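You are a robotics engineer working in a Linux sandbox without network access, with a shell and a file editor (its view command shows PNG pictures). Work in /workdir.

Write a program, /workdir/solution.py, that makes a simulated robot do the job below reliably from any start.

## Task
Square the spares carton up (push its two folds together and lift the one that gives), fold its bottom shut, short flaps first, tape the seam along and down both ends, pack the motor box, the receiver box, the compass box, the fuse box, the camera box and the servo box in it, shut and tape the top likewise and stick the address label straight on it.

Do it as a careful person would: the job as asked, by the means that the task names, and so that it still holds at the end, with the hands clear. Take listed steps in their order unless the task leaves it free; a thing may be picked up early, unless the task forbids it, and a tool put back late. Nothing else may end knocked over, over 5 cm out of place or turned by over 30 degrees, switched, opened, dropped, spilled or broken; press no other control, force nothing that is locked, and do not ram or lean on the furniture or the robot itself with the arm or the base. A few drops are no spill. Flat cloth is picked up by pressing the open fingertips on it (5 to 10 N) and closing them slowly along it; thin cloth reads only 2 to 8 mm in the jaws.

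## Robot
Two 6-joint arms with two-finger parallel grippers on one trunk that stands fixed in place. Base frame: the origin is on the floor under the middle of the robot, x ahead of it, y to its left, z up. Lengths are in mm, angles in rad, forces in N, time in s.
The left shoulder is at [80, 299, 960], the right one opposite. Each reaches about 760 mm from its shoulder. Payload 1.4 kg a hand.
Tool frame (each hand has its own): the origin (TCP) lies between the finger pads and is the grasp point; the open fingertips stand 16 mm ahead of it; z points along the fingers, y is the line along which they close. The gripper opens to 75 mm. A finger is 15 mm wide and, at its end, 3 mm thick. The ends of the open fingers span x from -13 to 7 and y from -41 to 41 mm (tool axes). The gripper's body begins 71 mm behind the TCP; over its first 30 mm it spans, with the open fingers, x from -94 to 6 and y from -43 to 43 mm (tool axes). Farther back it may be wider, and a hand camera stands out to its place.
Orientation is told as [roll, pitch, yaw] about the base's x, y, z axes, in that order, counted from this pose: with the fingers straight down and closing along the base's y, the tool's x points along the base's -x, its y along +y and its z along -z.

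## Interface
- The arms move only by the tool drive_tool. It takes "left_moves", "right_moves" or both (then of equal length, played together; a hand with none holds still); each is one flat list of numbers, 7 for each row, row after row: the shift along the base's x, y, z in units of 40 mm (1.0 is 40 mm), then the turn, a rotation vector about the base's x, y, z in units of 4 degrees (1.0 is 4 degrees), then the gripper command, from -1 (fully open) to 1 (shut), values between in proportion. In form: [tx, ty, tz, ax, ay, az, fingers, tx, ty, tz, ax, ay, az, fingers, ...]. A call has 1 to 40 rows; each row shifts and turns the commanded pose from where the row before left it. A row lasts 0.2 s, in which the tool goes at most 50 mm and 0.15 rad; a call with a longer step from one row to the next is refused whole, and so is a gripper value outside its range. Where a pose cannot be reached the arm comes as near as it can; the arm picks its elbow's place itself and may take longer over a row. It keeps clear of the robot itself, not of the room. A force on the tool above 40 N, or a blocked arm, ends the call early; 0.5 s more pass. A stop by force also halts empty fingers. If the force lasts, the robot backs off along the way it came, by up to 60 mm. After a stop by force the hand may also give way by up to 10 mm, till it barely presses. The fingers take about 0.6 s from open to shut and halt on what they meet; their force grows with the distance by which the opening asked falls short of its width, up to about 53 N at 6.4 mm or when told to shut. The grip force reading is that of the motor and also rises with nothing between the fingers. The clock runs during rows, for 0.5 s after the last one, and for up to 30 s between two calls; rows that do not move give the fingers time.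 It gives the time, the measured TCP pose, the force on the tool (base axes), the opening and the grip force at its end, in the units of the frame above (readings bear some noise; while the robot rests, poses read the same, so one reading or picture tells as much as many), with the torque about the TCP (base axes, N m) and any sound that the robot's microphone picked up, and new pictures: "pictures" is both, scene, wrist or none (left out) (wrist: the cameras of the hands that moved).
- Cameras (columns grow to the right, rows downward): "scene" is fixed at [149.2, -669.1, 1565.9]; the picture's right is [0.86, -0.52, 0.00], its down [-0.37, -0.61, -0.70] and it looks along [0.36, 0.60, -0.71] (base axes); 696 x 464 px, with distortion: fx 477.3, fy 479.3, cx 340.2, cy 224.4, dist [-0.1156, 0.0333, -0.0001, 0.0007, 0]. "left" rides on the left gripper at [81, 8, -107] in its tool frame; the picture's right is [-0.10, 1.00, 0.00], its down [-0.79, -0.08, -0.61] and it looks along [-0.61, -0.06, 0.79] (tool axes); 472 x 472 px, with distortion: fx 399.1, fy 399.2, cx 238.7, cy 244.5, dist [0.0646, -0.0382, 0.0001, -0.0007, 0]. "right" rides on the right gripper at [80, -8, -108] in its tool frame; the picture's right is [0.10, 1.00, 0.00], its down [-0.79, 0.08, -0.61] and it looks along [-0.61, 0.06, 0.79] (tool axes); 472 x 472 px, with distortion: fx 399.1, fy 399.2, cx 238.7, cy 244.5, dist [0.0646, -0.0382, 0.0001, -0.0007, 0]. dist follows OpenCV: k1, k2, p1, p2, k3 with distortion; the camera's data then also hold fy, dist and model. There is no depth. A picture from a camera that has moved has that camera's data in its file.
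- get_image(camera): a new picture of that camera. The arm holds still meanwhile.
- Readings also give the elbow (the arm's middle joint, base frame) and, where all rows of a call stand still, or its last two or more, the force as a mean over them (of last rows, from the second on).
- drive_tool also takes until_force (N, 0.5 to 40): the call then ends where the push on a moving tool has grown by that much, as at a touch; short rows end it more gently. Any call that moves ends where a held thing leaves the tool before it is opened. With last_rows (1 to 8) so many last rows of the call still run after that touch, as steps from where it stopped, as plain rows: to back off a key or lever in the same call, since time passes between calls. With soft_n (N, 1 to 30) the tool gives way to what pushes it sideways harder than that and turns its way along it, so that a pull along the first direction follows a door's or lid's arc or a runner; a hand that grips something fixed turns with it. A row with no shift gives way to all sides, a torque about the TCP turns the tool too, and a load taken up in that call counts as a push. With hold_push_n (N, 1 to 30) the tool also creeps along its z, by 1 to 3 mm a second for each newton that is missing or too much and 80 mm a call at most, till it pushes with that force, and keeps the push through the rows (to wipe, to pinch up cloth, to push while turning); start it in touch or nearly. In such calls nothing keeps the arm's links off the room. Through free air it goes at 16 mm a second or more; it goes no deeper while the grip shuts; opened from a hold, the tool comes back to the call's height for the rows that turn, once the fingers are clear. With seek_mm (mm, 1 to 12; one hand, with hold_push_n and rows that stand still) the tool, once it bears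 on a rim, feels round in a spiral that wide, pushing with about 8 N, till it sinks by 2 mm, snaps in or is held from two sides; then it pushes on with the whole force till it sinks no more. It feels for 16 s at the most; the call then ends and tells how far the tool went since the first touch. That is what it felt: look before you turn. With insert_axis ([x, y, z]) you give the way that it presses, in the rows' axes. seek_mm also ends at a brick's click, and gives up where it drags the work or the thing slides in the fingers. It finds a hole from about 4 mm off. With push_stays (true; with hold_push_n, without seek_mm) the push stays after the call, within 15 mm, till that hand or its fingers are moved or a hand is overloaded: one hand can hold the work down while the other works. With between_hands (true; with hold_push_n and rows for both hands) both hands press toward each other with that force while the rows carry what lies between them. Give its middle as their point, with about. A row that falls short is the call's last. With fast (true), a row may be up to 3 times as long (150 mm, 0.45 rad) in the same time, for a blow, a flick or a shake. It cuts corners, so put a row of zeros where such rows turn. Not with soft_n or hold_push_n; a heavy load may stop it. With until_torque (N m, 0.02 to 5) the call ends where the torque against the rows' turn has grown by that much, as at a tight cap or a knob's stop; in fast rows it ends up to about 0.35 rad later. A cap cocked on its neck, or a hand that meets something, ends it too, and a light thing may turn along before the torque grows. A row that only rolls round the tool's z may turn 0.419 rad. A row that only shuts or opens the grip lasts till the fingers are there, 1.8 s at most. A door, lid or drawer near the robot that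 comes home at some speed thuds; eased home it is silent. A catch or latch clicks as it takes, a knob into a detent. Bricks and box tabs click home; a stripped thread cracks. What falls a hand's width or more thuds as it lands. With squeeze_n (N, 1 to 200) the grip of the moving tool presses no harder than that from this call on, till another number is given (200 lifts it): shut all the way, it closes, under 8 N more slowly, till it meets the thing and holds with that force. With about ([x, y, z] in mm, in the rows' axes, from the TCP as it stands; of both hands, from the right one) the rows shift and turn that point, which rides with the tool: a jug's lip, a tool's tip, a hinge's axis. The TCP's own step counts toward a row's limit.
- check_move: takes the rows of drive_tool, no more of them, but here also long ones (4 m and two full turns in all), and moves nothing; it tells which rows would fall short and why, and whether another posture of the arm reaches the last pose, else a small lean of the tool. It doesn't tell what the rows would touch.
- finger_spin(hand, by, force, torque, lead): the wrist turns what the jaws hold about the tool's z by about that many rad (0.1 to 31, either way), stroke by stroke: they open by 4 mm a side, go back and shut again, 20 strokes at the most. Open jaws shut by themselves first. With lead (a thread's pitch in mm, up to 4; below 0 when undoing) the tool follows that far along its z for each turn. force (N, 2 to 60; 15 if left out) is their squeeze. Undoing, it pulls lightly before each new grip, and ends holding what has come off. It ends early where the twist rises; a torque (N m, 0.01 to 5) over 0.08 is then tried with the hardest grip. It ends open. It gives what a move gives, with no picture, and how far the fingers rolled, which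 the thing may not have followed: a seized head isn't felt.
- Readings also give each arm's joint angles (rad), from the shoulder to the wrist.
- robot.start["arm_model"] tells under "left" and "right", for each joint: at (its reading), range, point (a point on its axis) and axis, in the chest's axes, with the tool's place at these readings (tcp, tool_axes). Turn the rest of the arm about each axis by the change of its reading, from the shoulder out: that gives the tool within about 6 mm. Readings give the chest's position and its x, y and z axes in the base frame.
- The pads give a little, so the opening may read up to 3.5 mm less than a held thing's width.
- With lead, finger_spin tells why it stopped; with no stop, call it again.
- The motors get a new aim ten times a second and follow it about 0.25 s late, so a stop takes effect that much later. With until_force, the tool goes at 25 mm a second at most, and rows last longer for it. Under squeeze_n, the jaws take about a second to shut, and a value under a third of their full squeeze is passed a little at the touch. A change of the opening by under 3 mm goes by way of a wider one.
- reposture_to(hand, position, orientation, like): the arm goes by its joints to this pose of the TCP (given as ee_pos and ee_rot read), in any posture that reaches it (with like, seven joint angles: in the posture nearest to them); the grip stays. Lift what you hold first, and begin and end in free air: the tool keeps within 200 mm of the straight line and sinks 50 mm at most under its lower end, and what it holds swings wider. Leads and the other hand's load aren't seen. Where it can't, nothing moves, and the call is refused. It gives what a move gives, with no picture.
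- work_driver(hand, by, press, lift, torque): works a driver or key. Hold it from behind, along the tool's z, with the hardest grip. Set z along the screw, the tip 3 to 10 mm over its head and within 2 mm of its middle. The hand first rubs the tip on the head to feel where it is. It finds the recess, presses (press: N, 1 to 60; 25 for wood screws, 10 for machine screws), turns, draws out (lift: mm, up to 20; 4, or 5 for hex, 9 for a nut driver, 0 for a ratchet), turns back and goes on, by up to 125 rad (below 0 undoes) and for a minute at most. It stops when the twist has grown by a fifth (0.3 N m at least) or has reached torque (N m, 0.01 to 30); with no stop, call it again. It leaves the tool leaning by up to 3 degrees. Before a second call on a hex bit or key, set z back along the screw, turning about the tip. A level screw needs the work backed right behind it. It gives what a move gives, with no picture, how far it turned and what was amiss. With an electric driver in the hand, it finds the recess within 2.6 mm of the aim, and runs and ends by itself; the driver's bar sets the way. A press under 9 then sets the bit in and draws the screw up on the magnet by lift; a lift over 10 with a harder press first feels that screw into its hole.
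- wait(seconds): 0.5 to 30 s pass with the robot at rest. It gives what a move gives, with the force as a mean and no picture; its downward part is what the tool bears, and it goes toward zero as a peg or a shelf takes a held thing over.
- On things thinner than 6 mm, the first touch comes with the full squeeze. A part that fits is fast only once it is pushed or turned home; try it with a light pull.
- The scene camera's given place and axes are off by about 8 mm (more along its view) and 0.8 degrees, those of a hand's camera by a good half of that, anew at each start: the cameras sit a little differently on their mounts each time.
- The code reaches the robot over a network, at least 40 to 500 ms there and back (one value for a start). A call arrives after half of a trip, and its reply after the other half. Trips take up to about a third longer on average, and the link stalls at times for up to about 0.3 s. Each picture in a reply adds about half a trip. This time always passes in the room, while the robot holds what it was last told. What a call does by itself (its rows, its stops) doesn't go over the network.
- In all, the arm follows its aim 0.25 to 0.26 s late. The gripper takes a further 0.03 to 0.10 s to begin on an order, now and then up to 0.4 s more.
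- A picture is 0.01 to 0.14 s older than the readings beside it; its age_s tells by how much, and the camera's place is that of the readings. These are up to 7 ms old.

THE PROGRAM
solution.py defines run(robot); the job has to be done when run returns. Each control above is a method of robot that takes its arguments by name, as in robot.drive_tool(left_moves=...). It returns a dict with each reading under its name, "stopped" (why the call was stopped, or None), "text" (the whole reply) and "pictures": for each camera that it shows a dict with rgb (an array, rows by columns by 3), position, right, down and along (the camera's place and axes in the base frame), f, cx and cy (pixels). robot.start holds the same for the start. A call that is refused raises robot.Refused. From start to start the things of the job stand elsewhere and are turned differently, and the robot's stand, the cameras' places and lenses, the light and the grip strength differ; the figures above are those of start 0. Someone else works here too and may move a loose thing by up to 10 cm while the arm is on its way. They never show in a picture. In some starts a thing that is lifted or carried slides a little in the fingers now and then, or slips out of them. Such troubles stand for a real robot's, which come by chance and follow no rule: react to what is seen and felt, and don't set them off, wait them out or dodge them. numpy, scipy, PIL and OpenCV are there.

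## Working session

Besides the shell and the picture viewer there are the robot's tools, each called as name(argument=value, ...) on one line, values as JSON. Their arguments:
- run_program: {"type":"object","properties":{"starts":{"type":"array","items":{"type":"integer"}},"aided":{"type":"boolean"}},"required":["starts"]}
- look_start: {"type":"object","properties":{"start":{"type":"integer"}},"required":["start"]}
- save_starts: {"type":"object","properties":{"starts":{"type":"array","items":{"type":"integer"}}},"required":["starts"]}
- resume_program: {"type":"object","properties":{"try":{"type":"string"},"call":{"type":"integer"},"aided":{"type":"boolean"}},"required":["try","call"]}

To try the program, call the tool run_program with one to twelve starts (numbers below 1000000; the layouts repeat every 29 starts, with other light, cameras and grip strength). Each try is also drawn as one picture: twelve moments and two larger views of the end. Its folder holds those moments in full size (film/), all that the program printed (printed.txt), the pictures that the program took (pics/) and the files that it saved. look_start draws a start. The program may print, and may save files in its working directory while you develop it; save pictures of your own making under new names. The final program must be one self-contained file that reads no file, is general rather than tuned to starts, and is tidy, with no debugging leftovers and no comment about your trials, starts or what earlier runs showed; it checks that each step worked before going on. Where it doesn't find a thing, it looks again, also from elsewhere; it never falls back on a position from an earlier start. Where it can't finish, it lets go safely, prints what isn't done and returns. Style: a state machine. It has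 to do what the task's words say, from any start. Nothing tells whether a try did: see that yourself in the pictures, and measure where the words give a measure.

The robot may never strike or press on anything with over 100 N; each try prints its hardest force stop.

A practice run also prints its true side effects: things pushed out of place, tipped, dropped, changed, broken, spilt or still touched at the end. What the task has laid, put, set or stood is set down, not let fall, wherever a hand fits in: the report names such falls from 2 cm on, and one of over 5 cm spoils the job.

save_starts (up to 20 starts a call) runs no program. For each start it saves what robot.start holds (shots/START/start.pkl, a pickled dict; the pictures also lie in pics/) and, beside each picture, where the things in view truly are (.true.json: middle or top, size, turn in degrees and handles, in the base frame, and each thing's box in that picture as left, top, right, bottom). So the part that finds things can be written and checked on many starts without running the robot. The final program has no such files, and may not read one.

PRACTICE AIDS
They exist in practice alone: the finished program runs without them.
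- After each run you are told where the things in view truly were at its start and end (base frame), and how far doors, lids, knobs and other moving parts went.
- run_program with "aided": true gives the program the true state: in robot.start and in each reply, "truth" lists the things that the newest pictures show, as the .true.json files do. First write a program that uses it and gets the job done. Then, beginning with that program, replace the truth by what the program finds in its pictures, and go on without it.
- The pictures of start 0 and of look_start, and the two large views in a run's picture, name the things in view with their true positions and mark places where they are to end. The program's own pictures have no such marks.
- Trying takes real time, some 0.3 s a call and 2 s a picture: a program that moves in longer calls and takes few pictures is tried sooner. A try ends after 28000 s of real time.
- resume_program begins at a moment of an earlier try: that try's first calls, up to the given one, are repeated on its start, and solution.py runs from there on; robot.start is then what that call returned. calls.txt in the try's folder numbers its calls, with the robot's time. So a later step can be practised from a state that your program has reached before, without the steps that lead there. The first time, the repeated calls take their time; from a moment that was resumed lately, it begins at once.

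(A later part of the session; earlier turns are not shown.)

```bash
cd /workdir && wc -l src/*.py dev/*.py && cat src/a_core.py
```

```text
   455 src/a_core.py
   142 src/b_things.py
   307 src/c_sight.py
   226 src/d_bench.py
   496 src/e_job.py
   200 dev/base.py
    31 dev/cart.py
   104 dev/dj.py
     8 dev/dry.py
    73 dev/dv.py
    11 dev/ed.py
    20 dev/fitk.py
    27 dev/gun.py
    35 dev/kin.py
    19 dev/lay.py
    18 dev/mklay.py
    15 dev/mont.py
    46 dev/opt.py
    35 dev/see.py
    10 dev/sh.py
    52 dev/sim.py
    22 dev/t1.py
    39 dev/t10.py
    20 dev/t11.py
    24 dev/t12.py
    17 dev/t13.py
    14 dev/t2.py
    25 dev/t3.py
    10 dev/t4.py
    99 dev/t5.py
    32 dev/t6.py
    16 dev/t7.py
    31 dev/t8.py
    42 dev/t9.py
    26 dev/x1.py
  2747 total
"""Erects, packs, tapes and labels the spares carton with two soft arms. Lengths in mm, forces in N."""
from collections import Counter
from dataclasses import dataclass, field, replace
from functools import cached_property
from itertools import product

import cv2
import numpy as np
from numpy import cos, sin, radians as rad
from numpy.linalg import norm
from scipy.ndimage import map_coordinates
from scipy.optimize import least_squares
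from scipy.spatial.transform import Rotation

# ---------------------------------------------------------------- geometry

X, Y, Z = np.eye(3)
SIDE = {'left': 1.0, 'right': -1.0}
OTHER = {'left': 'right', 'right': 'left'}
TABLE = 740.0


class Trouble(Exception):
    """A step did not work out."""


def vec(*values):
    return np.array(values, float)


def unit(v):
    return np.asarray(v, float) / norm(v)


def turn(rotvec):
    return Rotation.from_rotvec(rotvec).as_matrix()


def turn_of(matrix):
    return Rotation.from_matrix(matrix).as_rotvec()


def heading(degrees):
    return vec(cos(rad(degrees)), sin(rad(degrees)), 0)


def bearing(v):
    return np.degrees(np.arctan2(v[1], v[0]))


def wrap(degrees, period=360):
    return (degrees + period / 2) % period - period / 2


def swing(start, toward, degrees):
    """The direction `start` turned by so many degrees toward the perpendicular direction `toward`."""
    return start * cos(rad(degrees)) + toward * sin(rad(degrees))


def frame(z, x):
    z = unit(z)
    x = unit(x - z * (x @ z))
    return np.column_stack([x, np.cross(z, x), z])


def pointing(course, dip, roll=0.0):
    """Tool axes with the fingers along a bearing and dipped below level; without roll the camera hangs underneath."""
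    z, x = (swing(heading(course), -Z, dip + more) for more in (0, 90))
    return frame(z, swing(x, np.cross(z, x), roll))


def about(axis, angles):
    """Rotation matrices about a coordinate axis, for an array of angles."""
    i, j = (axis + 1) % 3, (axis + 2) % 3
    out = np.zeros(np.shape(angles) + (3, 3))
    out[..., axis, axis] = 1
    out[..., i, i] = out[..., j, j] = cos(angles)
    out[..., j, i] = sin(angles)
    out[..., i, j] = -sin(angles)
    return out


CUBE = np.array(list(product((-1.0, 1.0), repeat=3)))
GLOBE = np.array([swing(heading(a), Z, e) for a in range(9, 360, 18) for e in (-89, -45, -1, 1, 45, 89)])


@dataclass
class Block:
    """A cuboid: its middle, its axes as columns, its half sizes, its colour and the radii by which it is rounded."""
    middle: np.ndarray
    axes: np.ndarray
    half: np.ndarray
    tint: str = ''
    radii: tuple = ()

    def distance(self, points):
        over = abs((points - self.middle) @ self.axes) - self.half
        return norm(np.maximum(over, 0), axis=-1) + np.minimum(over.max(-1), 0)

    def corners(self):
        local = np.sign(GLOBE) * (self.half - self.radii) + GLOBE * self.radii if self.radii else CUBE * self.half
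        return self.middle + local @ self.axes.T

    def hides(self, eye, points):
        start, rays = (eye - self.middle) @ self.axes, (points - eye) @ self.axes + 1e-9
        near, far = np.sort([(-self.half - start) / rays, (self.half - start) / rays], axis=0)
        return np.maximum(near.max(-1), 0) < np.minimum(far.min(-1), 1 - 2 / norm(rays, axis=-1))


def block(middle, size, tint='', radii=()):
    return Block(vec(*middle), np.eye(3), vec(*size) / 2, tint, radii)


# ---------------------------------------------------------------- the arms

JOINT_LOW = vec(-2.55, -1.536, 0.44, -1.536, -1.536, -2.059)
JOINT_HIGH = vec(2.55, 2.059, 3.054, 1.536, 1.536, 2.059)
STIFFNESS = vec(80, 80, 80, 10, 10, 10) * 1000
FRICTION = rad([0.2, 0.33, 0.42, 0.2, 0.3, 0.25])
STRIDE = vec(450, 450, 400, 260, 200, 150)
FLANGE = np.array([[0, 0, 1], [0, 1, 0], [-1, 0, 0.]])
FINGERS_DOWN = np.diag([-1.0, 1.0, -1.0])
TIP = vec(-3, 0, 16)
PLINTH = Block(vec(-60, 0, 800), np.eye(3), vec(195, 420, 95))
FINGER_BALLS = [(x, y, z, r) for z, y, r, xs in [(12, 1, 4, (-9, 3)), (-4, 2, 6, (-16, -7, 1)), (-22, 4, 8, (-25, -13, -1)),
                                                 (-42, 7, 11, (-38, -21, -4)), (-63, 13, 14, (-80, -55, -31, -7))] for x in xs]


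class Chain:
    """The links of an arm, given the errors of its six joint readings, of its foot's place and of its foot's tilt."""

    def __init__(self, side, errors=np.zeros(11)):
        self.side, self.offsets = side, errors[..., :6]
        self.foot = vec(60, 300 * SIDE[side], 960) + errors[..., 6:9]
        self.stand = about(0, errors[..., 9]) @ about(1, errors[..., 10])

    def links(self, q):
        """Places and axes of the shoulder, elbow, both wrist joints and the tool, for one or many postures."""
        q = np.moveaxis(q + self.offsets, -1, 0)
        base = self.stand @ about(2, q[0])
        upper = base @ about(1, q[1])
        fore = upper @ about(1, q[2] - np.pi / 2)
        wrist = fore @ about(1, q[3])
        hand = wrist @ about(2, q[4]) @ about(0, q[5])
        axes = [upper, fore, wrist, hand, hand @ FLANGE]
        places = [self.foot + base @ vec(20, 0, 0)]
        for matrix, step in zip(axes, [(0, 0, 264), (245, 0, 60), (74, 0, 0), (166.35, 0, -44)]):
            places.append(places[-1] + matrix @ vec(*step))
        return places, axes

    def tool(self, q):
        places, axes = self.links(q)
        return places[-1], axes[-1]

    def posture(self, place, axes):
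        """The joint readings for one or many tool poses, and the margin to the arm's limits (below zero: out of reach)."""
        w = np.moveaxis((place - 166.35 * axes[..., 2] - 44 * axes[..., 0] - self.foot) @ self.stand, -1, 0)
        yaw = np.arctan2(w[1], w[0])
        m = np.moveaxis(about(2, -yaw) @ self.stand.T @ axes @ FLANGE.T, (-2, -1), (0, 1))
        pitch = (np.arctan2(-m[2, 0], m[0, 0]) + 2) % (2 * np.pi) - 2
        r, z = np.hypot(w[0], w[1]) - 20 - 74 * cos(pitch), w[2] + 74 * sin(pitch)
        upper, fore, reach = 264.0, np.hypot(245, 60), np.hypot(r, z)
        bend = np.arccos(np.clip((reach ** 2 - upper ** 2 - fore ** 2) / (2 * upper * fore), -1, 1))
        shoulder = np.arctan2(r, z) - np.arctan2(fore * sin(bend), upper + fore * cos(bend))
        elbow = bend + np.arctan2(60, 245)
        q = np.stack([yaw, shoulder, elbow, pitch - shoulder - elbow + np.pi / 2,
                      np.arcsin(np.clip(m[1, 0], -1, 1)), np.arctan2(-m[1, 2], m[1, 1])], -1) - self.offsets
        return q, np.minimum(joint_margin(q), (upper + fore - reach - 4) / 100)

    def torques(self, q, point, force):
        """What the joints must give for a force that is exerted at a point of the tool frame."""
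        places, axes = self.links(q)
        pivots = np.array([self.foot, *places[:4], places[3]])
        shafts = np.array([Z, *[axes[0][:, 1]] * 3, axes[2][:, 2], axes[3][:, 0]])
        return np.cross(shafts, places[-1] + axes[-1] @ point - pivots) @ force

    def balls(self, q, opening, extra=()):
        """Balls (middles, radii) that cover the arm, and what it holds, in each of the postures q."""
        hand = [(x, s * (opening / 2 + y), z, r) for x, y, z, r in FINGER_BALLS for s in (1, -1)]
        hand += [(x, y, -85, 16) for x in (-78, -44, -10) for y in (-28, 28)]
        hand += [(-44, 0, z, 31) for z in (-110, -145, -180)]
        hand += [(x, 8 * SIDE[self.side], -112, r) for x, r in [(5, 7), (25, 7), (45, 7), (65, 7), (86, 18)]]
        groups = [[(0, 0, z, r) for z, r in [(0, 52), (90, 34), (140, 34), (190, 34), (264, 52)]],
                  [(x, 0, 60, r) for x, r in [(35, 42), (95, 30), (140, 30), (185, 30), (245, 44)]],
                  [(40, 0, 45, 30), (74, 0, 65, 36)], [], hand + list(extra)]
        groups = [np.reshape(group, (-1, 4)) for group in groups]
        middles = [place[:, None] + group[:, :3] @ matrix.swapaxes(1, 2)
                   for place, matrix, group in zip(*self.links(np.atleast_2d(q)), groups)]
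        return np.concatenate(middles, 1), np.concatenate(groups)[:, 3]


def joint_margin(q):
    return np.minimum(q - JOINT_LOW, JOINT_HIGH - q).min(-1)


@dataclass
class Aim:
    """Where a tool is to be, how far it is open, and the force that it is to exert at a point of its frame."""
    place: np.ndarray
    axes: np.ndarray
    opening: float = 0.0
    force: np.ndarray = field(default_factory=lambda: np.zeros(3))
    point: np.ndarray = field(default_factory=lambda: TIP)

    @staticmethod
    def at(spot, axes, opening=0.0, force=(0, 0, 0), point=TIP):
        return Aim(spot - axes @ point, axes, opening, vec(*force), point)

    @staticmethod
    def touching(spot, normal, axes, press=0.0, opening=0.0):
        """The fingertips' foremost corner on a surface with the given outward normal."""
        x, y, _ = normal @ axes
        return Aim.at(spot, axes, opening, -press * normal, TIP - vec(8 * np.clip(3 * x, -1, 1), 2 * y, 0))

    @property
    def spot(self):
        return self.place + self.axes @ self.point

    def shifted(self, by):
        return replace(self, place=self.place + by, force=np.zeros(3))

    def backed(self, distance):
        return self.shifted(-distance * self.axes[:, 2])

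    def opened(self, opening):
        return replace(self, opening=opening)

    def pushing(self, force):
        return replace(self, force=force)

    def toward(self, goal, share):
        axes = turn(turn_of(goal.axes @ self.axes.T) * share) @ self.axes
        start = self.place + self.axes @ goal.point
        return Aim.at(start + (goal.spot - start) * share, axes, goal.opening,
                      self.force + (goal.force - self.force) * share, goal.point)


@dataclass
class Load:
    """What a hand holds: its weight, its centre of mass and balls that cover it, in the tool frame."""
    weight: float = 0.0
    middle: np.ndarray = field(default_factory=lambda: np.zeros(3))
    balls: tuple = ()


class Arm:
    """One arm: its readings, what it was last told, and its chain of links as drawn and as it truly is."""

    def __init__(self, side, reply):
        self.side = side
        self.chain = self.nominal = Chain(side)
        self.load = Load()
        self.trim = np.zeros(6)
        self.read(reply)
        self.adopt_reading()

    def read(self, reply):
        a, s = reply[self.side + '_joint angles'], -SIDE[self.side]
        self.joints = vec(s * a[0], a[1], a[3], a[4], -s * (a[5] - np.pi / 2), s * a[6])
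        self.read_pose = (vec(*reply[self.side + '_ee_pos']),
                          Rotation.from_euler('xyz', reply[self.side + '_ee_rot']).as_matrix() @ FINGERS_DOWN)
        self.force = vec(*reply[self.side + '_ft_force'])
        self.width = reply[self.side + '_width']
        self.squeeze = reply[self.side + '_grip_force']

    def adopt_reading(self):
        self.told, self.wanted, self.drag = self.read_pose, self.joints, np.zeros(6)
        self.aim = self.now()

    def now(self):
        return self.aim_of(self.joints, 0.0 if self.squeeze > 3 else self.width)

    def aim_of(self, q, opening):
        return Aim(*self.chain.tool(q), opening)

    def posture(self, aim):
        return self.chain.posture(aim.place, aim.axes)[0]

    def motors(self, aim):
        """The joint command with which the soft arm rests at the aim, and its margin to the limits."""
        q, margin = self.chain.posture(aim.place, aim.axes)
        give = np.zeros(6)
        for point, force in [(aim.point, aim.force), (self.load.middle, self.load.weight * Z)]:
            if force.any():
                give += self.chain.torques(q, point, force) / STIFFNESS
        return q + give, min(margin, joint_margin(q + give))

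    def step(self, aim):
        """The shift and turn that take the arm on to the aim, with a lead against its joints' friction."""
        q = self.motors(aim)[0]
        self.drag = np.clip(self.drag + q - self.wanted, -FRICTION, FRICTION)
        place, axes = self.nominal.tool(np.clip(q + self.drag + self.trim, JOINT_LOW + 0.005, JOINT_HIGH - 0.005))
        step = np.r_[place - self.told[0], turn_of(axes @ self.told[1].T)]
        self.told, self.wanted, self.aim = (place, axes), q, aim
        return step

    def reached(self):
        """Where the aim's spot has truly got to."""
        return replace(self.now(), point=self.aim.point).spot

    def margin(self, *aims):
        return min(self.motors(aim)[1] for aim in aims)

    def eased(self, aim, most=45, margin=0.04):
        """The aim, pitched about its spot by as little as brings it within reach."""
        axis = np.cross(Z, heading(np.degrees(self.posture(aim)[0])))
        for degrees in sorted(range(-most, most + 1), key=abs):
            tried = Aim.at(aim.spot, turn(axis * rad(degrees)) @ aim.axes, aim.opening, aim.force, aim.point)
            if self.margin(tried) >= margin:
                return tried
        return aim


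class Mover:
    """Drives both arms along straight lines or along planned ways round the things on the table."""

    def __init__(self, robot):
        self.robot = robot
        self.arms = {side: Arm(side, robot.start) for side in SIDE}
        self.left, self.right = self.arms['left'], self.arms['right']
        self.random = np.random.default_rng(0)
        self.heard = ''

    def obstacles(self):
        return [PLINTH]

    def send(self, **arguments):
        reply = self.robot.drive_tool(**arguments)
        for arm in self.arms.values():
            arm.read(reply)
        self.heard += reply['text']
        return reply

    def play(self, rows, **options):
        """Sends rows of aims (one dict by side for each row), forty to a call."""
        moves = {side + '_moves': [] for side in rows[0]}
        for row in rows:
            steps = {side: self.arms[side].step(aim) for side, aim in row.items()}
            parts = 1 + int(max(max(norm(step[:3]) / 49, norm(step[3:]) / 0.148) for step in steps.values()))
            for side, step in steps.items():
                moves[side + '_moves'] += np.r_[step[:3] / 40 / parts, step[3:] / rad(4) / parts, 1 - row[side].opening / 37.5].tolist() * parts
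        for first in range(0, max(map(len, moves.values())), 40 * 7):
            reply = self.send(**{key: numbers[first:first + 40 * 7] for key, numbers in moves.items()}, **options)
            if reply['stopped'] or 'out of reach' in reply['text']:
                for side in rows[0]:
                    self.arms[side].adopt_reading()
                raise Trouble('a move ended early: ' + str(reply['stopped'] or 'out of reach'))

    def rows_for(self, side, start, goal, speed):
        """How many rows a hand needs from one aim to the next, as a real number."""
        arm = self.arms[side]
        places, axes = arm.nominal.tool([arm.motors(start.toward(goal, share))[0] for share in np.linspace(0, 1, 5)])
        shift = norm(np.diff(places, axis=0), axis=1).max()
        angle = norm(turn_of(axes[1:] @ axes[:-1].swapaxes(1, 2)), axis=1).max()
        return 4 * max(shift / (speed * 0.2), angle / min(0.135, 0.04 + speed / 1800))

    def move(self, speed=120, rest=0, squeeze=None, **ways):
        """Moves hands straight from aim to aim; two ways of equal length keep in step at every aim."""
        ways = {side: [self.arms[side].aim, *(way if isinstance(way, list) else [way])] for side, way in ways.items()}
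        costs = {side: np.array([self.rows_for(side, a, b, speed) + 1e-3 for a, b in zip(way, way[1:])])
                 for side, way in ways.items()}
        if len({len(way) for way in ways.values()}) == 1:
            costs = dict.fromkeys(ways, np.max(list(costs.values()), 0))
        count = int(max(cost.sum() for cost in costs.values())) + 1
        rows = [{} for _ in range(count)]
        for side, way in ways.items():
            marks = np.r_[0, np.cumsum(costs[side])]
            for row, t in zip(rows, np.interp(np.arange(1, count + 1) / count, marks / marks[-1], range(len(way)))):
                i = min(int(t), len(way) - 2)
                row[side] = way[i].toward(way[i + 1], t - i)
        self.play(rows + rows[-1:] * rest, **({'squeeze_n': squeeze} if squeeze else {}))

    def fingers(self, side, opening, rest=2):
        self.move(rest=rest, **{side: self.arms[side].aim.opened(opening)})

    def gaps(self, side, q, opening, blocks, laden=True):
        """For each posture and each ball of an arm, its distance from the table, the blocks and the other arm; and the radii."""
        arm, other = self.arms[side], self.arms[OTHER[side]]
        middles, radii = arm.chain.balls(q, opening, arm.load.balls if laden else ())
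        gap = middles[..., 2] - TABLE
        for b in blocks:
            gap = np.minimum(gap, b.distance(middles))
        (theirs,), sizes = other.chain.balls(other.posture(other.aim), other.aim.opening, other.load.balls)
        squares = (middles ** 2).sum(-1)[..., None] - 2 * middles @ theirs.T + (theirs ** 2).sum(-1)
        return (np.minimum(gap, (np.sqrt(abs(squares)) - sizes - 12).min(-1)) - radii)[:, 1:], radii[1:]

    def slack(self, side, aims, blocks):
        """For each aim, the room that the arm keeps from its limits and from the blocks; thin parts need less of it."""
        arm = self.arms[side]
        q, margin = arm.chain.posture(np.array([aim.place for aim in aims]), np.array([aim.axes for aim in aims]))
        room, within = 150 * margin, margin > 0
        gaps, radii = self.gaps(side, q[within], aims[0].opening, blocks, laden=False)
        room[within] = np.minimum(room[within], (gaps * (0.7 + 8 / radii)).min(1))
        return room

    def plan(self, side, goal, room=28.0):
        """A way in joint space to the goal that keeps clear of everything known: two random trees, then short cuts."""
        arm, blocks = self.arms[side], self.obstacles()
        low, high = np.maximum(JOINT_LOW + 0.1, vec(-1.4, -0.7, 0.7, -9, -9, -9)), np.minimum(JOINT_HIGH - 0.1, vec(1.4, 1.3, 9, 9, 9, 9))
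        ends = np.array([arm.posture(arm.aim), arm.posture(goal)])
        scale = np.maximum(STRIDE, 250 * (arm.load.weight > 2))
        at_ends = self.gaps(side, ends, goal.opening, blocks)[0]

        def free(a, b):
            q = np.linspace(a, b, int(norm((b - a) * scale) / 14) + 2)
            from_ends = norm((q[:, None] - ends) * scale, axis=-1)
            needed = np.minimum(room, (at_ends - 1.5 + 0.12 * from_ends[..., None]).min(1))
            return all((self.gaps(side, q[k::3], goal.opening, blocks)[0] >= needed[k::3]).all() for k in range(min(3, len(q))))

        way = list(ends) if free(*ends) else None
        trees = [[[ends[0]]], [[ends[1]]]]
        for attempt in range(1500 if way is None else 0):
            centre = ends[0] + (ends[1] - ends[0]) * self.random.choice([0, 1, self.random.random()])
            spread = self.random.uniform(15, 90 + attempt / 2)
            q = np.clip(centre + spread * (self.random.normal(size=6) - vec(0, 0.6, 0.4, 0, 0, 0)) / scale, low, high)
            reached = []
            for tree in trees:
                branch = min(tree, key=lambda path: norm((path[-1] - q) * scale))
                if free(branch[-1], q):
                    tree.append(branch + [q])
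                    reached.append(branch)
            if len(reached) == 2:
                way = reached[0] + [q] + reached[1][::-1]
                break
        if way is None:
            raise Trouble(f'no free way for the {side} arm')
        for _ in range(40):
            if len(way) > 2:
                i, j = sorted(self.random.choice(len(way) - 1, 2, replace=False))
                a, b = (way[k] + (way[k + 1] - way[k]) * self.random.choice([end, self.random.random()]) for k, end in [(i, 0), (j, 1)])
                if free(a, b):
                    way = way[:i + 1] + [a, b] + way[j + 1:]
                    way = way[:1] + [q for before, q in zip(way, way[1:]) if norm(q - before) > 1e-9]
        steps = [q for a, b in zip(way, way[1:]) for q in np.linspace(a, b, int(norm((b - a) * scale) / 45) + 2)[1:]]
        return [arm.aim_of(q, goal.opening) for q in steps[:-1]] + [goal]

    def travel(self, **goals):
        """Takes the hands through free air to their goals, one after the other."""
        for side, goal in goals.items():
            if self.arms[side].margin(goal) < 0:
                raise Trouble(f'a place is out of reach of the {side} arm')
            self.move(speed=220, **{side: self.plan(side, goal)})
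            self.learn_droop(side, 0.4)

    def learn_droop(self, side, share):
        arm = self.arms[side]
        arm.trim = np.clip(arm.trim + share * (arm.posture(arm.aim) - arm.joints), -0.03, 0.03)

    def home_in(self, side):
        """Makes up for what a hand in free air still lacks of its aim."""
        arm = self.arms[side]
        for _ in range(2):
            if norm(arm.reached() - arm.aim.spot) > 1.5:
                self.learn_droop(side, 0.9)
                self.move(rest=1, **{side: arm.aim})
```

```bash
cd /workdir && cat src/b_things.py src/c_sight.py
```

```text
from a_core import *  # build: skip


# ---------------------------------------------------------------- the things

WALLS = ('front', 'right', 'back', 'left')
FLAPS = [(wall, end) for end in (-1, 1) for wall in WALLS]
FLAP, CARD = 80.0, 3.0
BOXES = {'motor': ((46, 46, 38), 'orange'), 'receiver': ((58, 38, 24), 'purple'), 'compass': ((50, 50, 28), 'yellow'),
         'fuse': ((56, 36, 26), 'red'), 'camera': ((56, 44, 36), 'blue'), 'servo': ((60, 48, 28), 'green')}
SHAPES = {name: [block((0, 0, size[2] / 2), size, tint)] for name, (size, tint) in BOXES.items()}
SHAPES['gun'] = [block((-229, 33, 1), (130, 22, 32.5), 'red', (6, 6, 6)), block((-104, 59, 25.5), (74, 74, 1), 'red', (37, 37, 0)),
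                 block((-104, 59, 0.5), (106, 106, 50), 'tape', (53, 53, 0)), block((-22, 16, 0), (70, 58, 54))]
SHAPES['label'] = [block((0, 0, 0), (114, 76, 0.2), 'white')]
SHAPES['feeder'] = [block((30, 0, -38), (110, 118, 74), 'dark'), *SHAPES['label']]
SHEET_UP = swing(Z, X, 29)
SHAPES['sheet'] = [Block(150 * SHEET_UP + 40 * np.cross(Y, SHEET_UP), frame(SHEET_UP, X), vec(48, 220, 160))]
SHEET_PROBES = {tint: np.array([left * Y + up * SHEET_UP for left, up in spots]) for tint, spots in {
    'ink': [(143, 222), (43, 230), (-55, 230), (-153, 230), (146, 138), (48, 140), (-50, 132), (125, 45), (80, 45), (-70, 62), (-125, 62)],
    'paper': [(97, 228), (-8, 228), (-102, 228), (60, 187), (-120, 140), (-170, 140), (175, 50), (25, 50), (-20, 50), (-175, 50), (60, 95)]}.items()}
SHAPES['unknown'] = [block((500, 0, 30), (1000, 1800, 100)), block((770, 0, 160), (400, 660, 400))]
BALLS = {name: [(*corner * (vec(*size) / 2 - 9) + size[2] / 2 * Z, 12) for corner in CUBE] for name, (size, _) in BOXES.items()}
BALLS['gun'] = [*((x, y, z, r) for x, y, r in [(0, 0, 14), (-11, 16, 12), (-45, 20, 18)] for z in (-14, 14)),
                *((*vec(-104, 59, 0) + 28 * heading(a), 32) for a in range(0, 360, 60)), *((x, 33, 0, 19) for x in range(-170, -290, -22))]
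BALLS['label'] = [(x, y, 0, 22) for x in (-10, 38) for y in (-20, 20)]


@dataclass
class Thing:
    """Something rigid: its name, the place of its origin and its axes as columns."""
    name: str
    place: np.ndarray
    axes: np.ndarray

    @cached_property
    def blocks(self):
        return [replace(b, middle=self.at(*b.middle), axes=self.axes @ b.axes) for b in SHAPES[self.name]]

    def at(self, *local):
        return self.place + self.axes @ vec(*local)

    def varied(self, change):
        """The thing, shifted along its own axes and turned about them (in degrees)."""
        return replace(self, place=self.at(*change[:3]), axes=self.axes @ turn(rad(change[3:6])))

    @property
    def middle(self):
        return self.at(-141, 50, 0) if self.name == 'gun' else self.blocks[0].middle if self.name in BOXES else self.place

    def likes(self):
        """The thing in each of the ways to name its sides that cannot be told apart."""
        period = 360 if self.name not in BOXES else 90 if np.ptp(BOXES[self.name][0][:2]) == 0 else 180
        return [self.slid(self.place, degrees) for degrees in range(0, 360, period)]

    def balls(self):
        balls = np.array(BALLS[self.name])
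        return self.place + balls[:, :3] @ self.axes.T, balls[:, 3]

    def slid(self, middle, degrees):
        """The thing with its middle at another place of the same height, turned about the vertical."""
        spin = turn(Z * rad(degrees))
        return replace(self, place=vec(*middle[:2], self.middle[2]) + spin @ (self.place - self.middle), axes=spin @ self.axes)


@dataclass
class Carton(Thing):
    """Its origin is its middle; its axes run along the front wall, from bottom to top and from front to back."""
    shear: float = 90.0
    flaps: np.ndarray = field(default_factory=lambda: np.zeros(8))

    @property
    def seam(self):
        return bearing(-self.axes[:, 0])

    def lid(self):
        """Of the standing carton: the middle of its upper end, and the ways along its seam and across it."""
        return self.place + 50.5 * Z, heading(self.seam), heading(self.seam - 90)

    def folded(self, long=None, short=None):
        flaps = self.flaps.copy()
        for first, angle in [(4, long), (5, short)]:
            flaps[first::2] = flaps[first::2] if angle is None else angle
        return replace(self, flaps=flaps)

    def wall(self, name):
        """Middle of a wall's inner face, its outward normal, its half length and its half height."""
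        u, _, w = self.axes.T
        side, normal = swing(u, w, self.shear), swing(u, w, self.shear - 90)
        shift, out = {'front': (-80 * side, -w), 'back': (80 * side, w), 'left': (-110 * u, -normal), 'right': (110 * u, normal)}[name]
        return (self.place + shift, out, *((110, 50.5) if name in ('front', 'back') else (80, 47)))

    @cached_property
    def blocks(self):
        """The four walls, the four bottom flaps and the four top flaps."""
        up, found = self.axes[:, 1], {}
        for name in WALLS:
            middle, out, length, height = self.wall(name)
            middle, along = middle + out * CARD / 2, np.cross(up, out)
            found[name] = Block(middle, np.array([along, up, out]).T, vec(length, height, CARD / 2), 'card')
            for end in (-1, 1):
                reach, face = (swing(up * end, -out, self.flaps[FLAPS.index((name, end))] + more) for more in (0, 90))
                found[name, end] = Block(middle + up * end * height + reach * FLAP / 2, np.array([along, reach, face]).T,
                                         vec(length - 3, FLAP / 2, CARD / 2), 'card')
        return [found[key] for key in (*WALLS, *FLAPS)]

    def varied(self, change):
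        """As any thing, and sheared and with its flaps turned; lying, it keeps its front wall at the same height."""
        shear, moved = self.shear + change[6], super().varied(change)
        rise = 80 * (sin(rad(shear)) - sin(rad(self.shear))) * self.axes[2, 2] * Z
        return replace(moved, place=moved.place + rise, shear=shear, flaps=self.flaps + change[7:])


def standing(place, seam, lower, shear=90.0):
    """The carton upright, its seam along a bearing, on its open (0) or shut (90) lower flaps, with the upper ones open."""
    height = TABLE + (131 if lower == 0 else 54)
    axes = np.column_stack([-heading(seam), Z, heading(seam + 90)])
    return Carton('carton', vec(*place[:2], height), axes, shear, np.repeat([float(lower), 0.0], 4))


@dataclass
class Grip:
    """How a hand holds a thing: the tool's place and axes in the thing's frame, and the width between the jaws."""
    place: np.ndarray
    axes: np.ndarray
    width: float

    @staticmethod
    def of(thing, aim, width):
        return Grip((aim.place - thing.place) @ thing.axes, thing.axes.T @ aim.axes, width)

    def on(self, thing, opening=0.0, force=(0, 0, 0)):
        """The hand's aim for a pose of the thing; its spot is the thing's origin."""
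        return Aim.at(thing.place, thing.axes @ self.axes, opening, force, -self.place @ self.axes)

    def thing(self, name, aim):
        axes = aim.axes @ self.axes.T
        return Thing(name, aim.place - axes @ self.place, axes)

    def load(self, name):
        weight, middle = (4.6, vec(-122, 42, 0)) if name == 'gun' else (0.6 * (name in BOXES), 15 * Z)
        balls = [(*(vec(*ball[:3]) - self.place) @ self.axes, ball[3]) for ball in BALLS[name]]
        return Load(weight, (middle - self.place) @ self.axes, balls)
from b_things import *  # build: skip


# ---------------------------------------------------------------- seeing

MOUNTS = {'left': (vec(79.8, 8.1, -107.9), turn([-0.4971, -0.5479, 1.6013])),
          'right': (vec(79.8, -8.1, -107.9), turn([-0.5337, -0.4848, 1.4151]))}
SAG = np.r_[np.zeros(8), -1.6, 0, rad(-0.78)]
CHAIN_DOUBT = np.r_[rad([0.6, 0.4, 0.4, 2.7, 2, 2.5]), 8, 3, 1, rad([0.25, 0.35])]
MOUNT_DOUBT = vec(3, 3, 5.5, 0.006, 0.006, 0.006)
DOUBTS = {'scene': vec(10, 10, 15, 0.016, 0.016, 0.016), **dict.fromkeys(SIDE, np.r_[MOUNT_DOUBT, CHAIN_DOUBT])}
PLAY = {'scene': vec(1, 1, 2, 0.001, 0.001, 0.001), **dict.fromkeys(SIDE, vec(1, 1, 1, 0.004, 0.004, 0.004))}
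HUES = {'red': (2, 15, 0.55), 'orange': (22, 13, 0.65), 'tape': (30, 14, 0.6), 'card': (34, 20, 0.33), 'yellow': (49, 15, 0.65),
        'green': (138, 25, 0.42), 'blue': (215, 22, 0.52), 'purple': (268, 25, 0.42)}
SEEN_TIP = vec(3.5, 2.8, 16.8)


def true_chain(side, errors):
    return Chain(side, SAG + errors[..., 6:])


def sample(image, pixels):
    return map_coordinates(image, [pixels[..., 1], pixels[..., 0]], order=1, mode='nearest')


class View:
    """One picture, freed of distortion and colour cast, with the camera's pose as the robot reads it."""

    def __init__(self, camera, picture, arms):
        self.camera = camera
        self.focal, self.centre = vec(picture['f'], picture.get('fy', picture['f'])), vec(picture['cx'], picture['cy'])
        lens = np.array([[self.focal[0], 0, self.centre[0]], [0, self.focal[1], self.centre[1]], [0, 0, 1]])
        self.size = picture['rgb'].shape[1::-1]
        maps = cv2.initUndistortRectifyMap(lens, vec(*picture.get('dist', [0] * 5)), None, lens, self.size, cv2.CV_32FC1)
        rgb = cv2.remap(np.float32(picture['rgb']), *maps, cv2.INTER_LINEAR, borderMode=cv2.BORDER_REPLICATE)
        rgb = cv2.GaussianBlur(rgb, (0, 0), 0.7) + 1
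        grey = rgb[(rgb.min(-1) > 0.82 * rgb.max(-1)) & (abs(rgb.max(-1) - 160) < 85)]
        grey = grey if len(grey) > 3000 else np.full((1, 3), 150.0)
        self.rgb = np.float32(rgb / np.median(grey / grey.mean(1, keepdims=True), 0) / np.median(grey))
        self.hue, self.saturation, self.value = cv2.split(cv2.cvtColor(self.rgb, cv2.COLOR_RGB2HSV))
        self.given = vec(*picture['position']), turn(turn_of(np.column_stack([picture[k] for k in ('right', 'down', 'along')])))
        self.arms = {side: (arm.joints, arm.width) for side, arm in arms.items()}
        if camera in SIDE:
            axes = self.given[1] @ MOUNTS[camera][1].T
            self.joints = Chain(camera).posture(self.given[0] - axes @ MOUNTS[camera][0], axes)[0]
        self.place, self.axes = self.given
        self.open = np.ones(self.value.shape, np.float32)
        self.tints = {}

    def eye(self, errors):
        """The camera's true pose, given the errors of its mount and, for a hand's camera, of the joints."""
        place, axes = self.given
        if self.camera in SIDE:
            place, axes = true_chain(self.camera, errors).tool(self.joints)
            place, axes = place + axes @ MOUNTS[self.camera][0], axes @ MOUNTS[self.camera][1]
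        return place + axes @ errors[:3], axes @ turn(errors[3:6])

    def settle(self, errors):
        """Takes the camera's true pose and marks where the robot's own arms are in the way."""
        self.place, self.axes = self.eye(errors[self.camera])
        self.open[:] = 0
        self.open[7:-7, 7:-7] = 1
        for side, (joints, width) in self.arms.items():
            if side == self.camera:
                place, axes = true_chain(side, errors[side]).tool(self.joints)
                finger = np.array([(x, width / 2 + y, z) for z, xs, ys in [(18, (-12, 6), (-2, 5)), (-42, (-50, 8), (-2, 27)),
                                                                           (-71, (-94, 8), (-3, 28))] for x in xs for y in ys])
                for solid in (finger, finger * vec(1, -1, 1), block((-42, 0, -80), (104, 130, 26)).corners()):
                    cv2.fillConvexPoly(self.open, cv2.convexHull(np.int32(self.pixels(place + solid @ axes.T))), 0)
                continue
            middles, radii = true_chain(side, errors[side]).balls(joints, width)
            for pixel, depth, radius in zip(self.pixels(middles[0]), self.depths(middles[0]), radii):
                if depth > radius:
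                    cv2.circle(self.open, np.int32(pixel), int((radius + 14) * self.focal[0] / depth), 0, -1)

    def depths(self, points):
        return (points - self.place) @ self.axes[:, 2]

    def pixels(self, points):
        local = (points - self.place) @ self.axes
        return local[..., :2] / np.maximum(local[..., 2:], 10) * self.focal + self.centre

    def tint(self, name):
        """How much each pixel has a colour, from 0 to 1."""
        if name not in self.tints:
            if name in HUES:
                hue, width, full = HUES[name]
                share = np.clip(1.25 * self.saturation / full - 0.25, 0, 1) * np.clip((width - abs(wrap(self.hue - hue))) / 6, 0, 1)
            elif name in SHEET_PROBES:
                share = np.clip(0.5 + (0.82 - self.rgb[..., 2] / self.rgb[..., 0]) * (4 if name == 'ink' else -4), 0, 1)
            else:
                share = (0.85 - self.value) / 0.4 if name == 'dark' else (self.value - 0.6) / 0.9
                share = np.clip(share, 0, 1) * np.clip(((0.45 if name == 'dark' else 0.3) - self.saturation) / 0.2, 0, 1)
            self.tints[name] = np.float32(share)
        return self.tints[name]

    def evidence(self, name):
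        """1 where a colour shows, a little under 0 where it does not and 0 where nothing can be seen."""
        return cv2.GaussianBlur(np.clip(2.4 * self.tint(name) - 0.8, -0.2, 1) * self.open, (0, 0), 1.5)

    def outline(self, blocks):
        """Points that should show on the outlines of the blocks: two corners and a share for each, its normal and its block."""
        corners = [b.corners() for b in blocks]
        firsts, stacked = np.cumsum([0] + [len(c) for c in corners]), np.concatenate(corners)
        pixels, ahead = self.pixels(stacked), self.depths(stacked) > 10
        covered, rows = {}, [np.zeros((0, 4))]
        for index, b in enumerate(blocks):
            own = slice(firsts[index], firsts[index + 1])
            if b.tint and ahead[own].any():
                hull = firsts[index] + cv2.convexHull(np.float32(pixels[own]), returnPoints=False)[:, 0]
                cover = covered.setdefault(b.tint, np.zeros_like(self.open))
                cv2.fillConvexPoly(cover, np.int32(pixels[hull] * 8), 1, shift=3)
                following = np.roll(hull, -1)
                lengths = norm(pixels[following] - pixels[hull], axis=1) * (ahead[hull] & ahead[following])
                marks = np.r_[0, np.cumsum(np.minimum(lengths, 400))]
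                edge, share = np.divmod(np.interp(np.arange(2, marks[-1], 7), marks, range(len(marks))), 1)
                edge = edge.astype(int)
                keep = (np.minimum(share, 1 - share) * lengths[edge] > 2) | bool(b.radii)
                rows.append(np.c_[hull[edge], following[edge], share, np.full(len(edge), index)][keep])
        rows = np.concatenate(rows)
        a, b, owner = rows[:, [0, 1, 3]].astype(int).T
        points = stacked[a] + rows[:, 2:3] * (stacked[b] - stacked[a])
        normals = (pixels[b] - pixels[a])[:, ::-1] * (1, -1)
        normals /= norm(normals, axis=1, keepdims=True) + 1e-9
        spots = self.pixels(points)
        shows = (sample(self.open, spots + 3 * normals) > 0.9) & (sample(self.open, spots - 3 * normals) > 0.9)
        for index, other in enumerate(blocks):
            own, others = shows & (owner == index), shows & (owner != index)
            shows[others] = ~other.hides(self.place, points[others])
            for step in (2.5, 6) if own.any() else ():
                shows[own] &= sample(covered[other.tint], spots[own] + step * normals[own]) < 0.3
        return a[shows], b[shows], rows[shows, 2:3], points[shows], normals[shows], owner[shows]

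    def edges(self, tint, spots, normals, reach):
        """How far along its normal from each spot the colour ends (nan where it does not)."""
        steps = np.arange(-reach - 3, reach + 4)
        line = spots[:, None] + steps[:, None] * normals[:, None]
        share = sample(self.tint(tint), line)
        drop = (share[:, :-6] + share[:, 1:-5] + share[:, 2:-4] - share[:, 4:-2] - share[:, 5:-1] - share[:, 6:]) / 3
        drop *= sample(self.open, line[:, 6:])
        best = (drop * (1 - 0.4 * abs(steps[3:-3]) / reach)).argmax(1)
        fine = steps[best + 3, None] + np.arange(-2, 2.1, 0.5)
        colours = np.stack([sample(self.rgb[..., k], spots[:, None] + fine[..., None] * normals[:, None]) for k in range(3)], -1)
        slope = (np.diff(colours, axis=1) ** 2).sum(-1) + 1e-9
        return np.where(drop[np.arange(len(best)), best] > 0.3, (slope * (fine[:, 1:] - 0.25)).sum(1) / slope.sum(1), np.nan)


@dataclass
class Finding:
    """A thing as the pictures show it, the number of outline points that should show and the share of them that does."""
    thing: Thing
    count: int
    support: float
    doubt: np.ndarray


class Sight:
    """Fits the things' shapes to pictures, and with them the errors of the cameras' mounts and of the joints."""

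    def __init__(self):
        self.errors = {camera: np.zeros(len(doubt)) for camera, doubt in DOUBTS.items()}
        self.tips = {}
        self.random = np.random.default_rng(0)

    def find_tips(self, side, views):
        """The open fingertips are the highest points of what stays dark in all pictures of a hand."""
        light = np.uint8(230 * np.mean([np.minimum(view.value + view.saturation, 1.1) for view in views], 0))
        tips = []
        for left in (85, 295):
            _, dark = cv2.threshold(light[155:275, left:left + 100], 0, 1, cv2.THRESH_BINARY_INV | cv2.THRESH_OTSU)
            _, labels, sizes, _ = cv2.connectedComponentsWithStats(cv2.morphologyEx(dark, cv2.MORPH_OPEN, None))
            rows, columns = np.nonzero(labels == 1 + sizes[1:, cv2.CC_STAT_AREA].argmax())
            tips.append((left + columns[rows < rows.min() + 4].mean(), 155 + rows.min()))
        self.tips[side] = (tips - views[0].centre) / views[0].focal
        self.errors[side][:3] = least_squares(lambda shift: self.tip_misses(side, np.r_[shift, 0, 0, 0]), np.zeros(3)).x

    def tip_misses(self, side, errors):
        place, axes = MOUNTS[side]
        local = (((SEEN_TIP + 37.5 * Y) * [(1, -1, 1), (1, 1, 1)] - place) @ axes - errors[:3]) @ turn(errors[3:6])
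        return 400 * (local[:, :2] / local[:, 2:] - self.tips[side]).ravel()

    def probes(self, thing):
        """Points within the coloured parts of a thing, by colour."""
        if thing.name == 'sheet':
            return {tint: thing.place + points @ thing.axes.T for tint, points in SHEET_PROBES.items()}
        points = {}
        for b in thing.blocks:
            if b.tint:
                corners = b.corners()[::7 if b.radii else 1]
                points.setdefault(b.tint, []).extend([*(b.middle + share * (corners - b.middle) for share in (0.92, 0.55))])
        return {tint: self.random.permutation(np.concatenate(found))[:90] for tint, found in points.items()}

    def best_of(self, score, tried, jitter, rounds=7):
        """Improves on the best of the tried guesses by ever smaller random changes."""
        for k in range(rounds):
            best = tried[np.argsort(-score(tried))[:60 // (k + 1)]]
            tried = np.r_[best, best[self.random.integers(len(best), size=500)] + self.random.normal(size=(500, len(jitter))) * jitter * 0.65 ** k]
        return tried[score(tried).argmax()]

    def seek(self, thing, views, span, degrees, shun=()):
        """The thing, slid by up to span (x, y) and turned by up to so many degrees to where its colours show best."""
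        probes = {tint: points - thing.middle for tint, points in self.probes(thing).items()}
        maps = [(view, tint, view.evidence(tint)) for view in views for tint in probes]
        limits = vec(*span, degrees)

        def score(guesses):
            places = thing.middle + guesses * (1, 1, 0)
            points = {tint: places[:, None] + p @ about(2, rad(guesses[:, 2])).swapaxes(1, 2) for tint, p in probes.items()}
            total = sum(cv2.remap(seen, np.float32(view.pixels(points[tint])), None, cv2.INTER_LINEAR).mean(1) for view, tint, seen in maps)
            return total - 99 * sum(b.distance(places) < 25 for b in shun) - 99 * (abs(guesses) > 1.3 * limits).any(1)

        count = int(np.clip(np.prod(span) / 20, 600, 6000))
        best = self.best_of(score, self.random.uniform(-1, 1, (count, 3)) * limits, np.minimum(limits / 3, (20, 20, 25)))
        return thing.slid(thing.middle + best, best[2])

    def showing(self, thing, view):
        """How well a thing's colours show at its place in a picture, up to 1."""
        return np.mean([sample(view.evidence(tint), view.pixels(points)).mean() for tint, points in self.probes(thing).items()])

    def align(self, side, views, things):
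        """A first guess at an arm's joint errors: those with which known things fall on their colours in its pictures."""
        maps = [(view, view.evidence(tint), points) for thing in things for tint, points in self.probes(thing).items() for view in views]
        mount = MOUNTS[side][0] + MOUNTS[side][1] @ self.errors[side][:3]

        def score(guesses):
            total = -0.03 * ((guesses / CHAIN_DOUBT) ** 2).sum(1)
            poses = {view: Chain(side, SAG + guesses).tool(view.joints) for view in views}
            for view, seen, points in maps:
                places, axes = poses[view]
                local = (points - (places + axes @ mount)[:, None]) @ (axes @ MOUNTS[side][1])
                pixels = local[..., :2] / np.maximum(local[..., 2:], 10) * view.focal + view.centre
                total += cv2.remap(seen, np.float32(pixels), None, cv2.INTER_LINEAR).sum(1) / 30
            return total

        self.errors[side][6:] = self.best_of(score, self.random.normal(size=(2000, 11)) * CHAIN_DOUBT, CHAIN_DOUBT / 2)

    def fit(self, views, wanted, others=(), reaches=(12, 8, 5, 3, 3), calibrate=False):
        """Fits outlines to edges. `wanted` pairs each thing with the doubt in each of its ways to vary."""
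        sizes = [len(doubt) for _, doubt in wanted] + [6] * len(views) + [len(d) for d in DOUBTS.values()]
        slots = dict(zip([*range(len(wanted)), *views, *DOUBTS], np.split(np.arange(sum(sizes)), np.cumsum(sizes))))
        state = np.zeros(sum(sizes))
        for camera, doubt in DOUBTS.items():
            state[slots[camera]] = self.errors[camera] / doubt

        def varied(k, step=0.0):
            return wanted[k][0].varied((state[slots[k]] + step) * wanted[k][1])

        def corners(thing):
            return np.concatenate([b.corners() for b in thing.blocks])

        for reach in reaches:
            things = [varied(k) for k in range(len(wanted))]
            blocks = [b for thing in things for b in thing.blocks]
            owners = np.repeat(range(len(things)), [len(thing.blocks) for thing in things])
            slopes = [np.array([(corners(varied(k, step)) - base) / 0.01 if doubt else 0 * base
                                for step, doubt in zip(0.01 * np.eye(sizes[k]), wanted[k][1])])
                      for k, base in enumerate(map(corners, things))]
            firsts = np.cumsum([0] + [slope.shape[1] for slope in slopes])
            rows, misses, whose = [], [], []
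            for view in views:
                errors = self.errors[view.camera].copy()
                errors[:6] += state[slots[view]] * PLAY[view.camera]
                view.settle({**self.errors, view.camera: errors})
                outline = view.outline(blocks + [replace(b, tint='') for thing in others for b in thing.blocks])
                a, b, share, points, normals, owner = outline
                spots, miss = view.pixels(points), np.zeros(len(points))
                for index in set(owner):
                    miss[owner == index] = view.edges(blocks[index].tint, spots[owner == index], normals[owner == index], reach)
                pull = np.c_[normals * view.focal, -(normals * (spots - view.centre)).sum(1)] @ view.axes.T / view.depths(points)[:, None]
                row = np.zeros((len(points), len(state)))
                for k, slope in enumerate(slopes):
                    own = owners[owner] == k
                    moved = slope[:, a[own] - firsts[k]] * (1 - share[own]) + slope[:, b[own] - firsts[k]] * share[own]
                    row[np.ix_(own, slots[k])] = (moved * pull[own]).sum(-1).T
                slope = np.zeros((len(points), len(errors)))
                for k, step in enumerate(1e-4 * np.eye(len(errors) if calibrate else 6, len(errors))):
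                    place, axes = view.eye(errors + step)
                    slope[:, k] = -(pull * (place - view.place + np.cross(turn_of(axes @ view.axes.T), points - view.place))).sum(1) / 1e-4
                row[:, slots[view]] = slope[:, :6] * PLAY[view.camera]
                row[:, slots[view.camera]] = slope * DOUBTS[view.camera] * calibrate
                rows.append(row), misses.append(miss), whose.append(owners[owner])
            for side in SIDE if calibrate else ():
                miss, row = self.tip_misses(side, self.errors[side]), np.zeros((4, len(state)))
                row[:, slots[side]] = np.array([self.tip_misses(side, self.errors[side] + step) - miss for step in np.diag(DOUBTS[side])]).T
                rows.append(row), misses.append(-miss), whose.append(np.full(4, -1))
            rows, misses, whose = map(np.concatenate, (rows, misses, whose))
            row, miss, edge, step = rows[~np.isnan(misses)], misses[~np.isnan(misses)], whose[~np.isnan(misses)] >= 0, 0 * state
            for scale in np.geomspace(reach, max(reach / 5, 0.8), 5):
                weights = np.where(edge, 1 / (1 + ((miss - row @ step) / scale) ** 2) / max(scale, 2) ** 2, 1)
                normal = row.T @ (row * weights[:, None]) + np.eye(len(state))
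                step = np.linalg.solve(normal, row.T @ (weights * miss) - state)
            state += step
            for camera in DOUBTS if calibrate else ():
                self.errors[camera] = state[slots[camera]] * DOUBTS[camera]
        good, doubts = abs(misses - rows @ step) < 2, np.sqrt(np.diag(np.linalg.inv(normal)))
        return [Finding(varied(k), (whose == k).sum(), good[whose == k].sum() / max((whose == k).sum(), 1), doubts[slots[k]] * doubt)
                for k, (_, doubt) in enumerate(wanted)]


def slit_contrast(carton, views):
    """How dark the slits between the flaps are where they should show on the flat carton."""
    points = np.array([[carton.at(-30 + across, end * along, 6) for across in range(-4, 5)] for end in (1, -1) for along in range(62, 122, 6)])
    contrasts = [0.0]
    for view in views:
        value = sample(view.value, view.pixels(points))
        contrasts.extend((1 - value.min(1) / value.max(1))[sample(view.open, view.pixels(points)).min(1) > 0.9])
    return np.median(contrasts)
```

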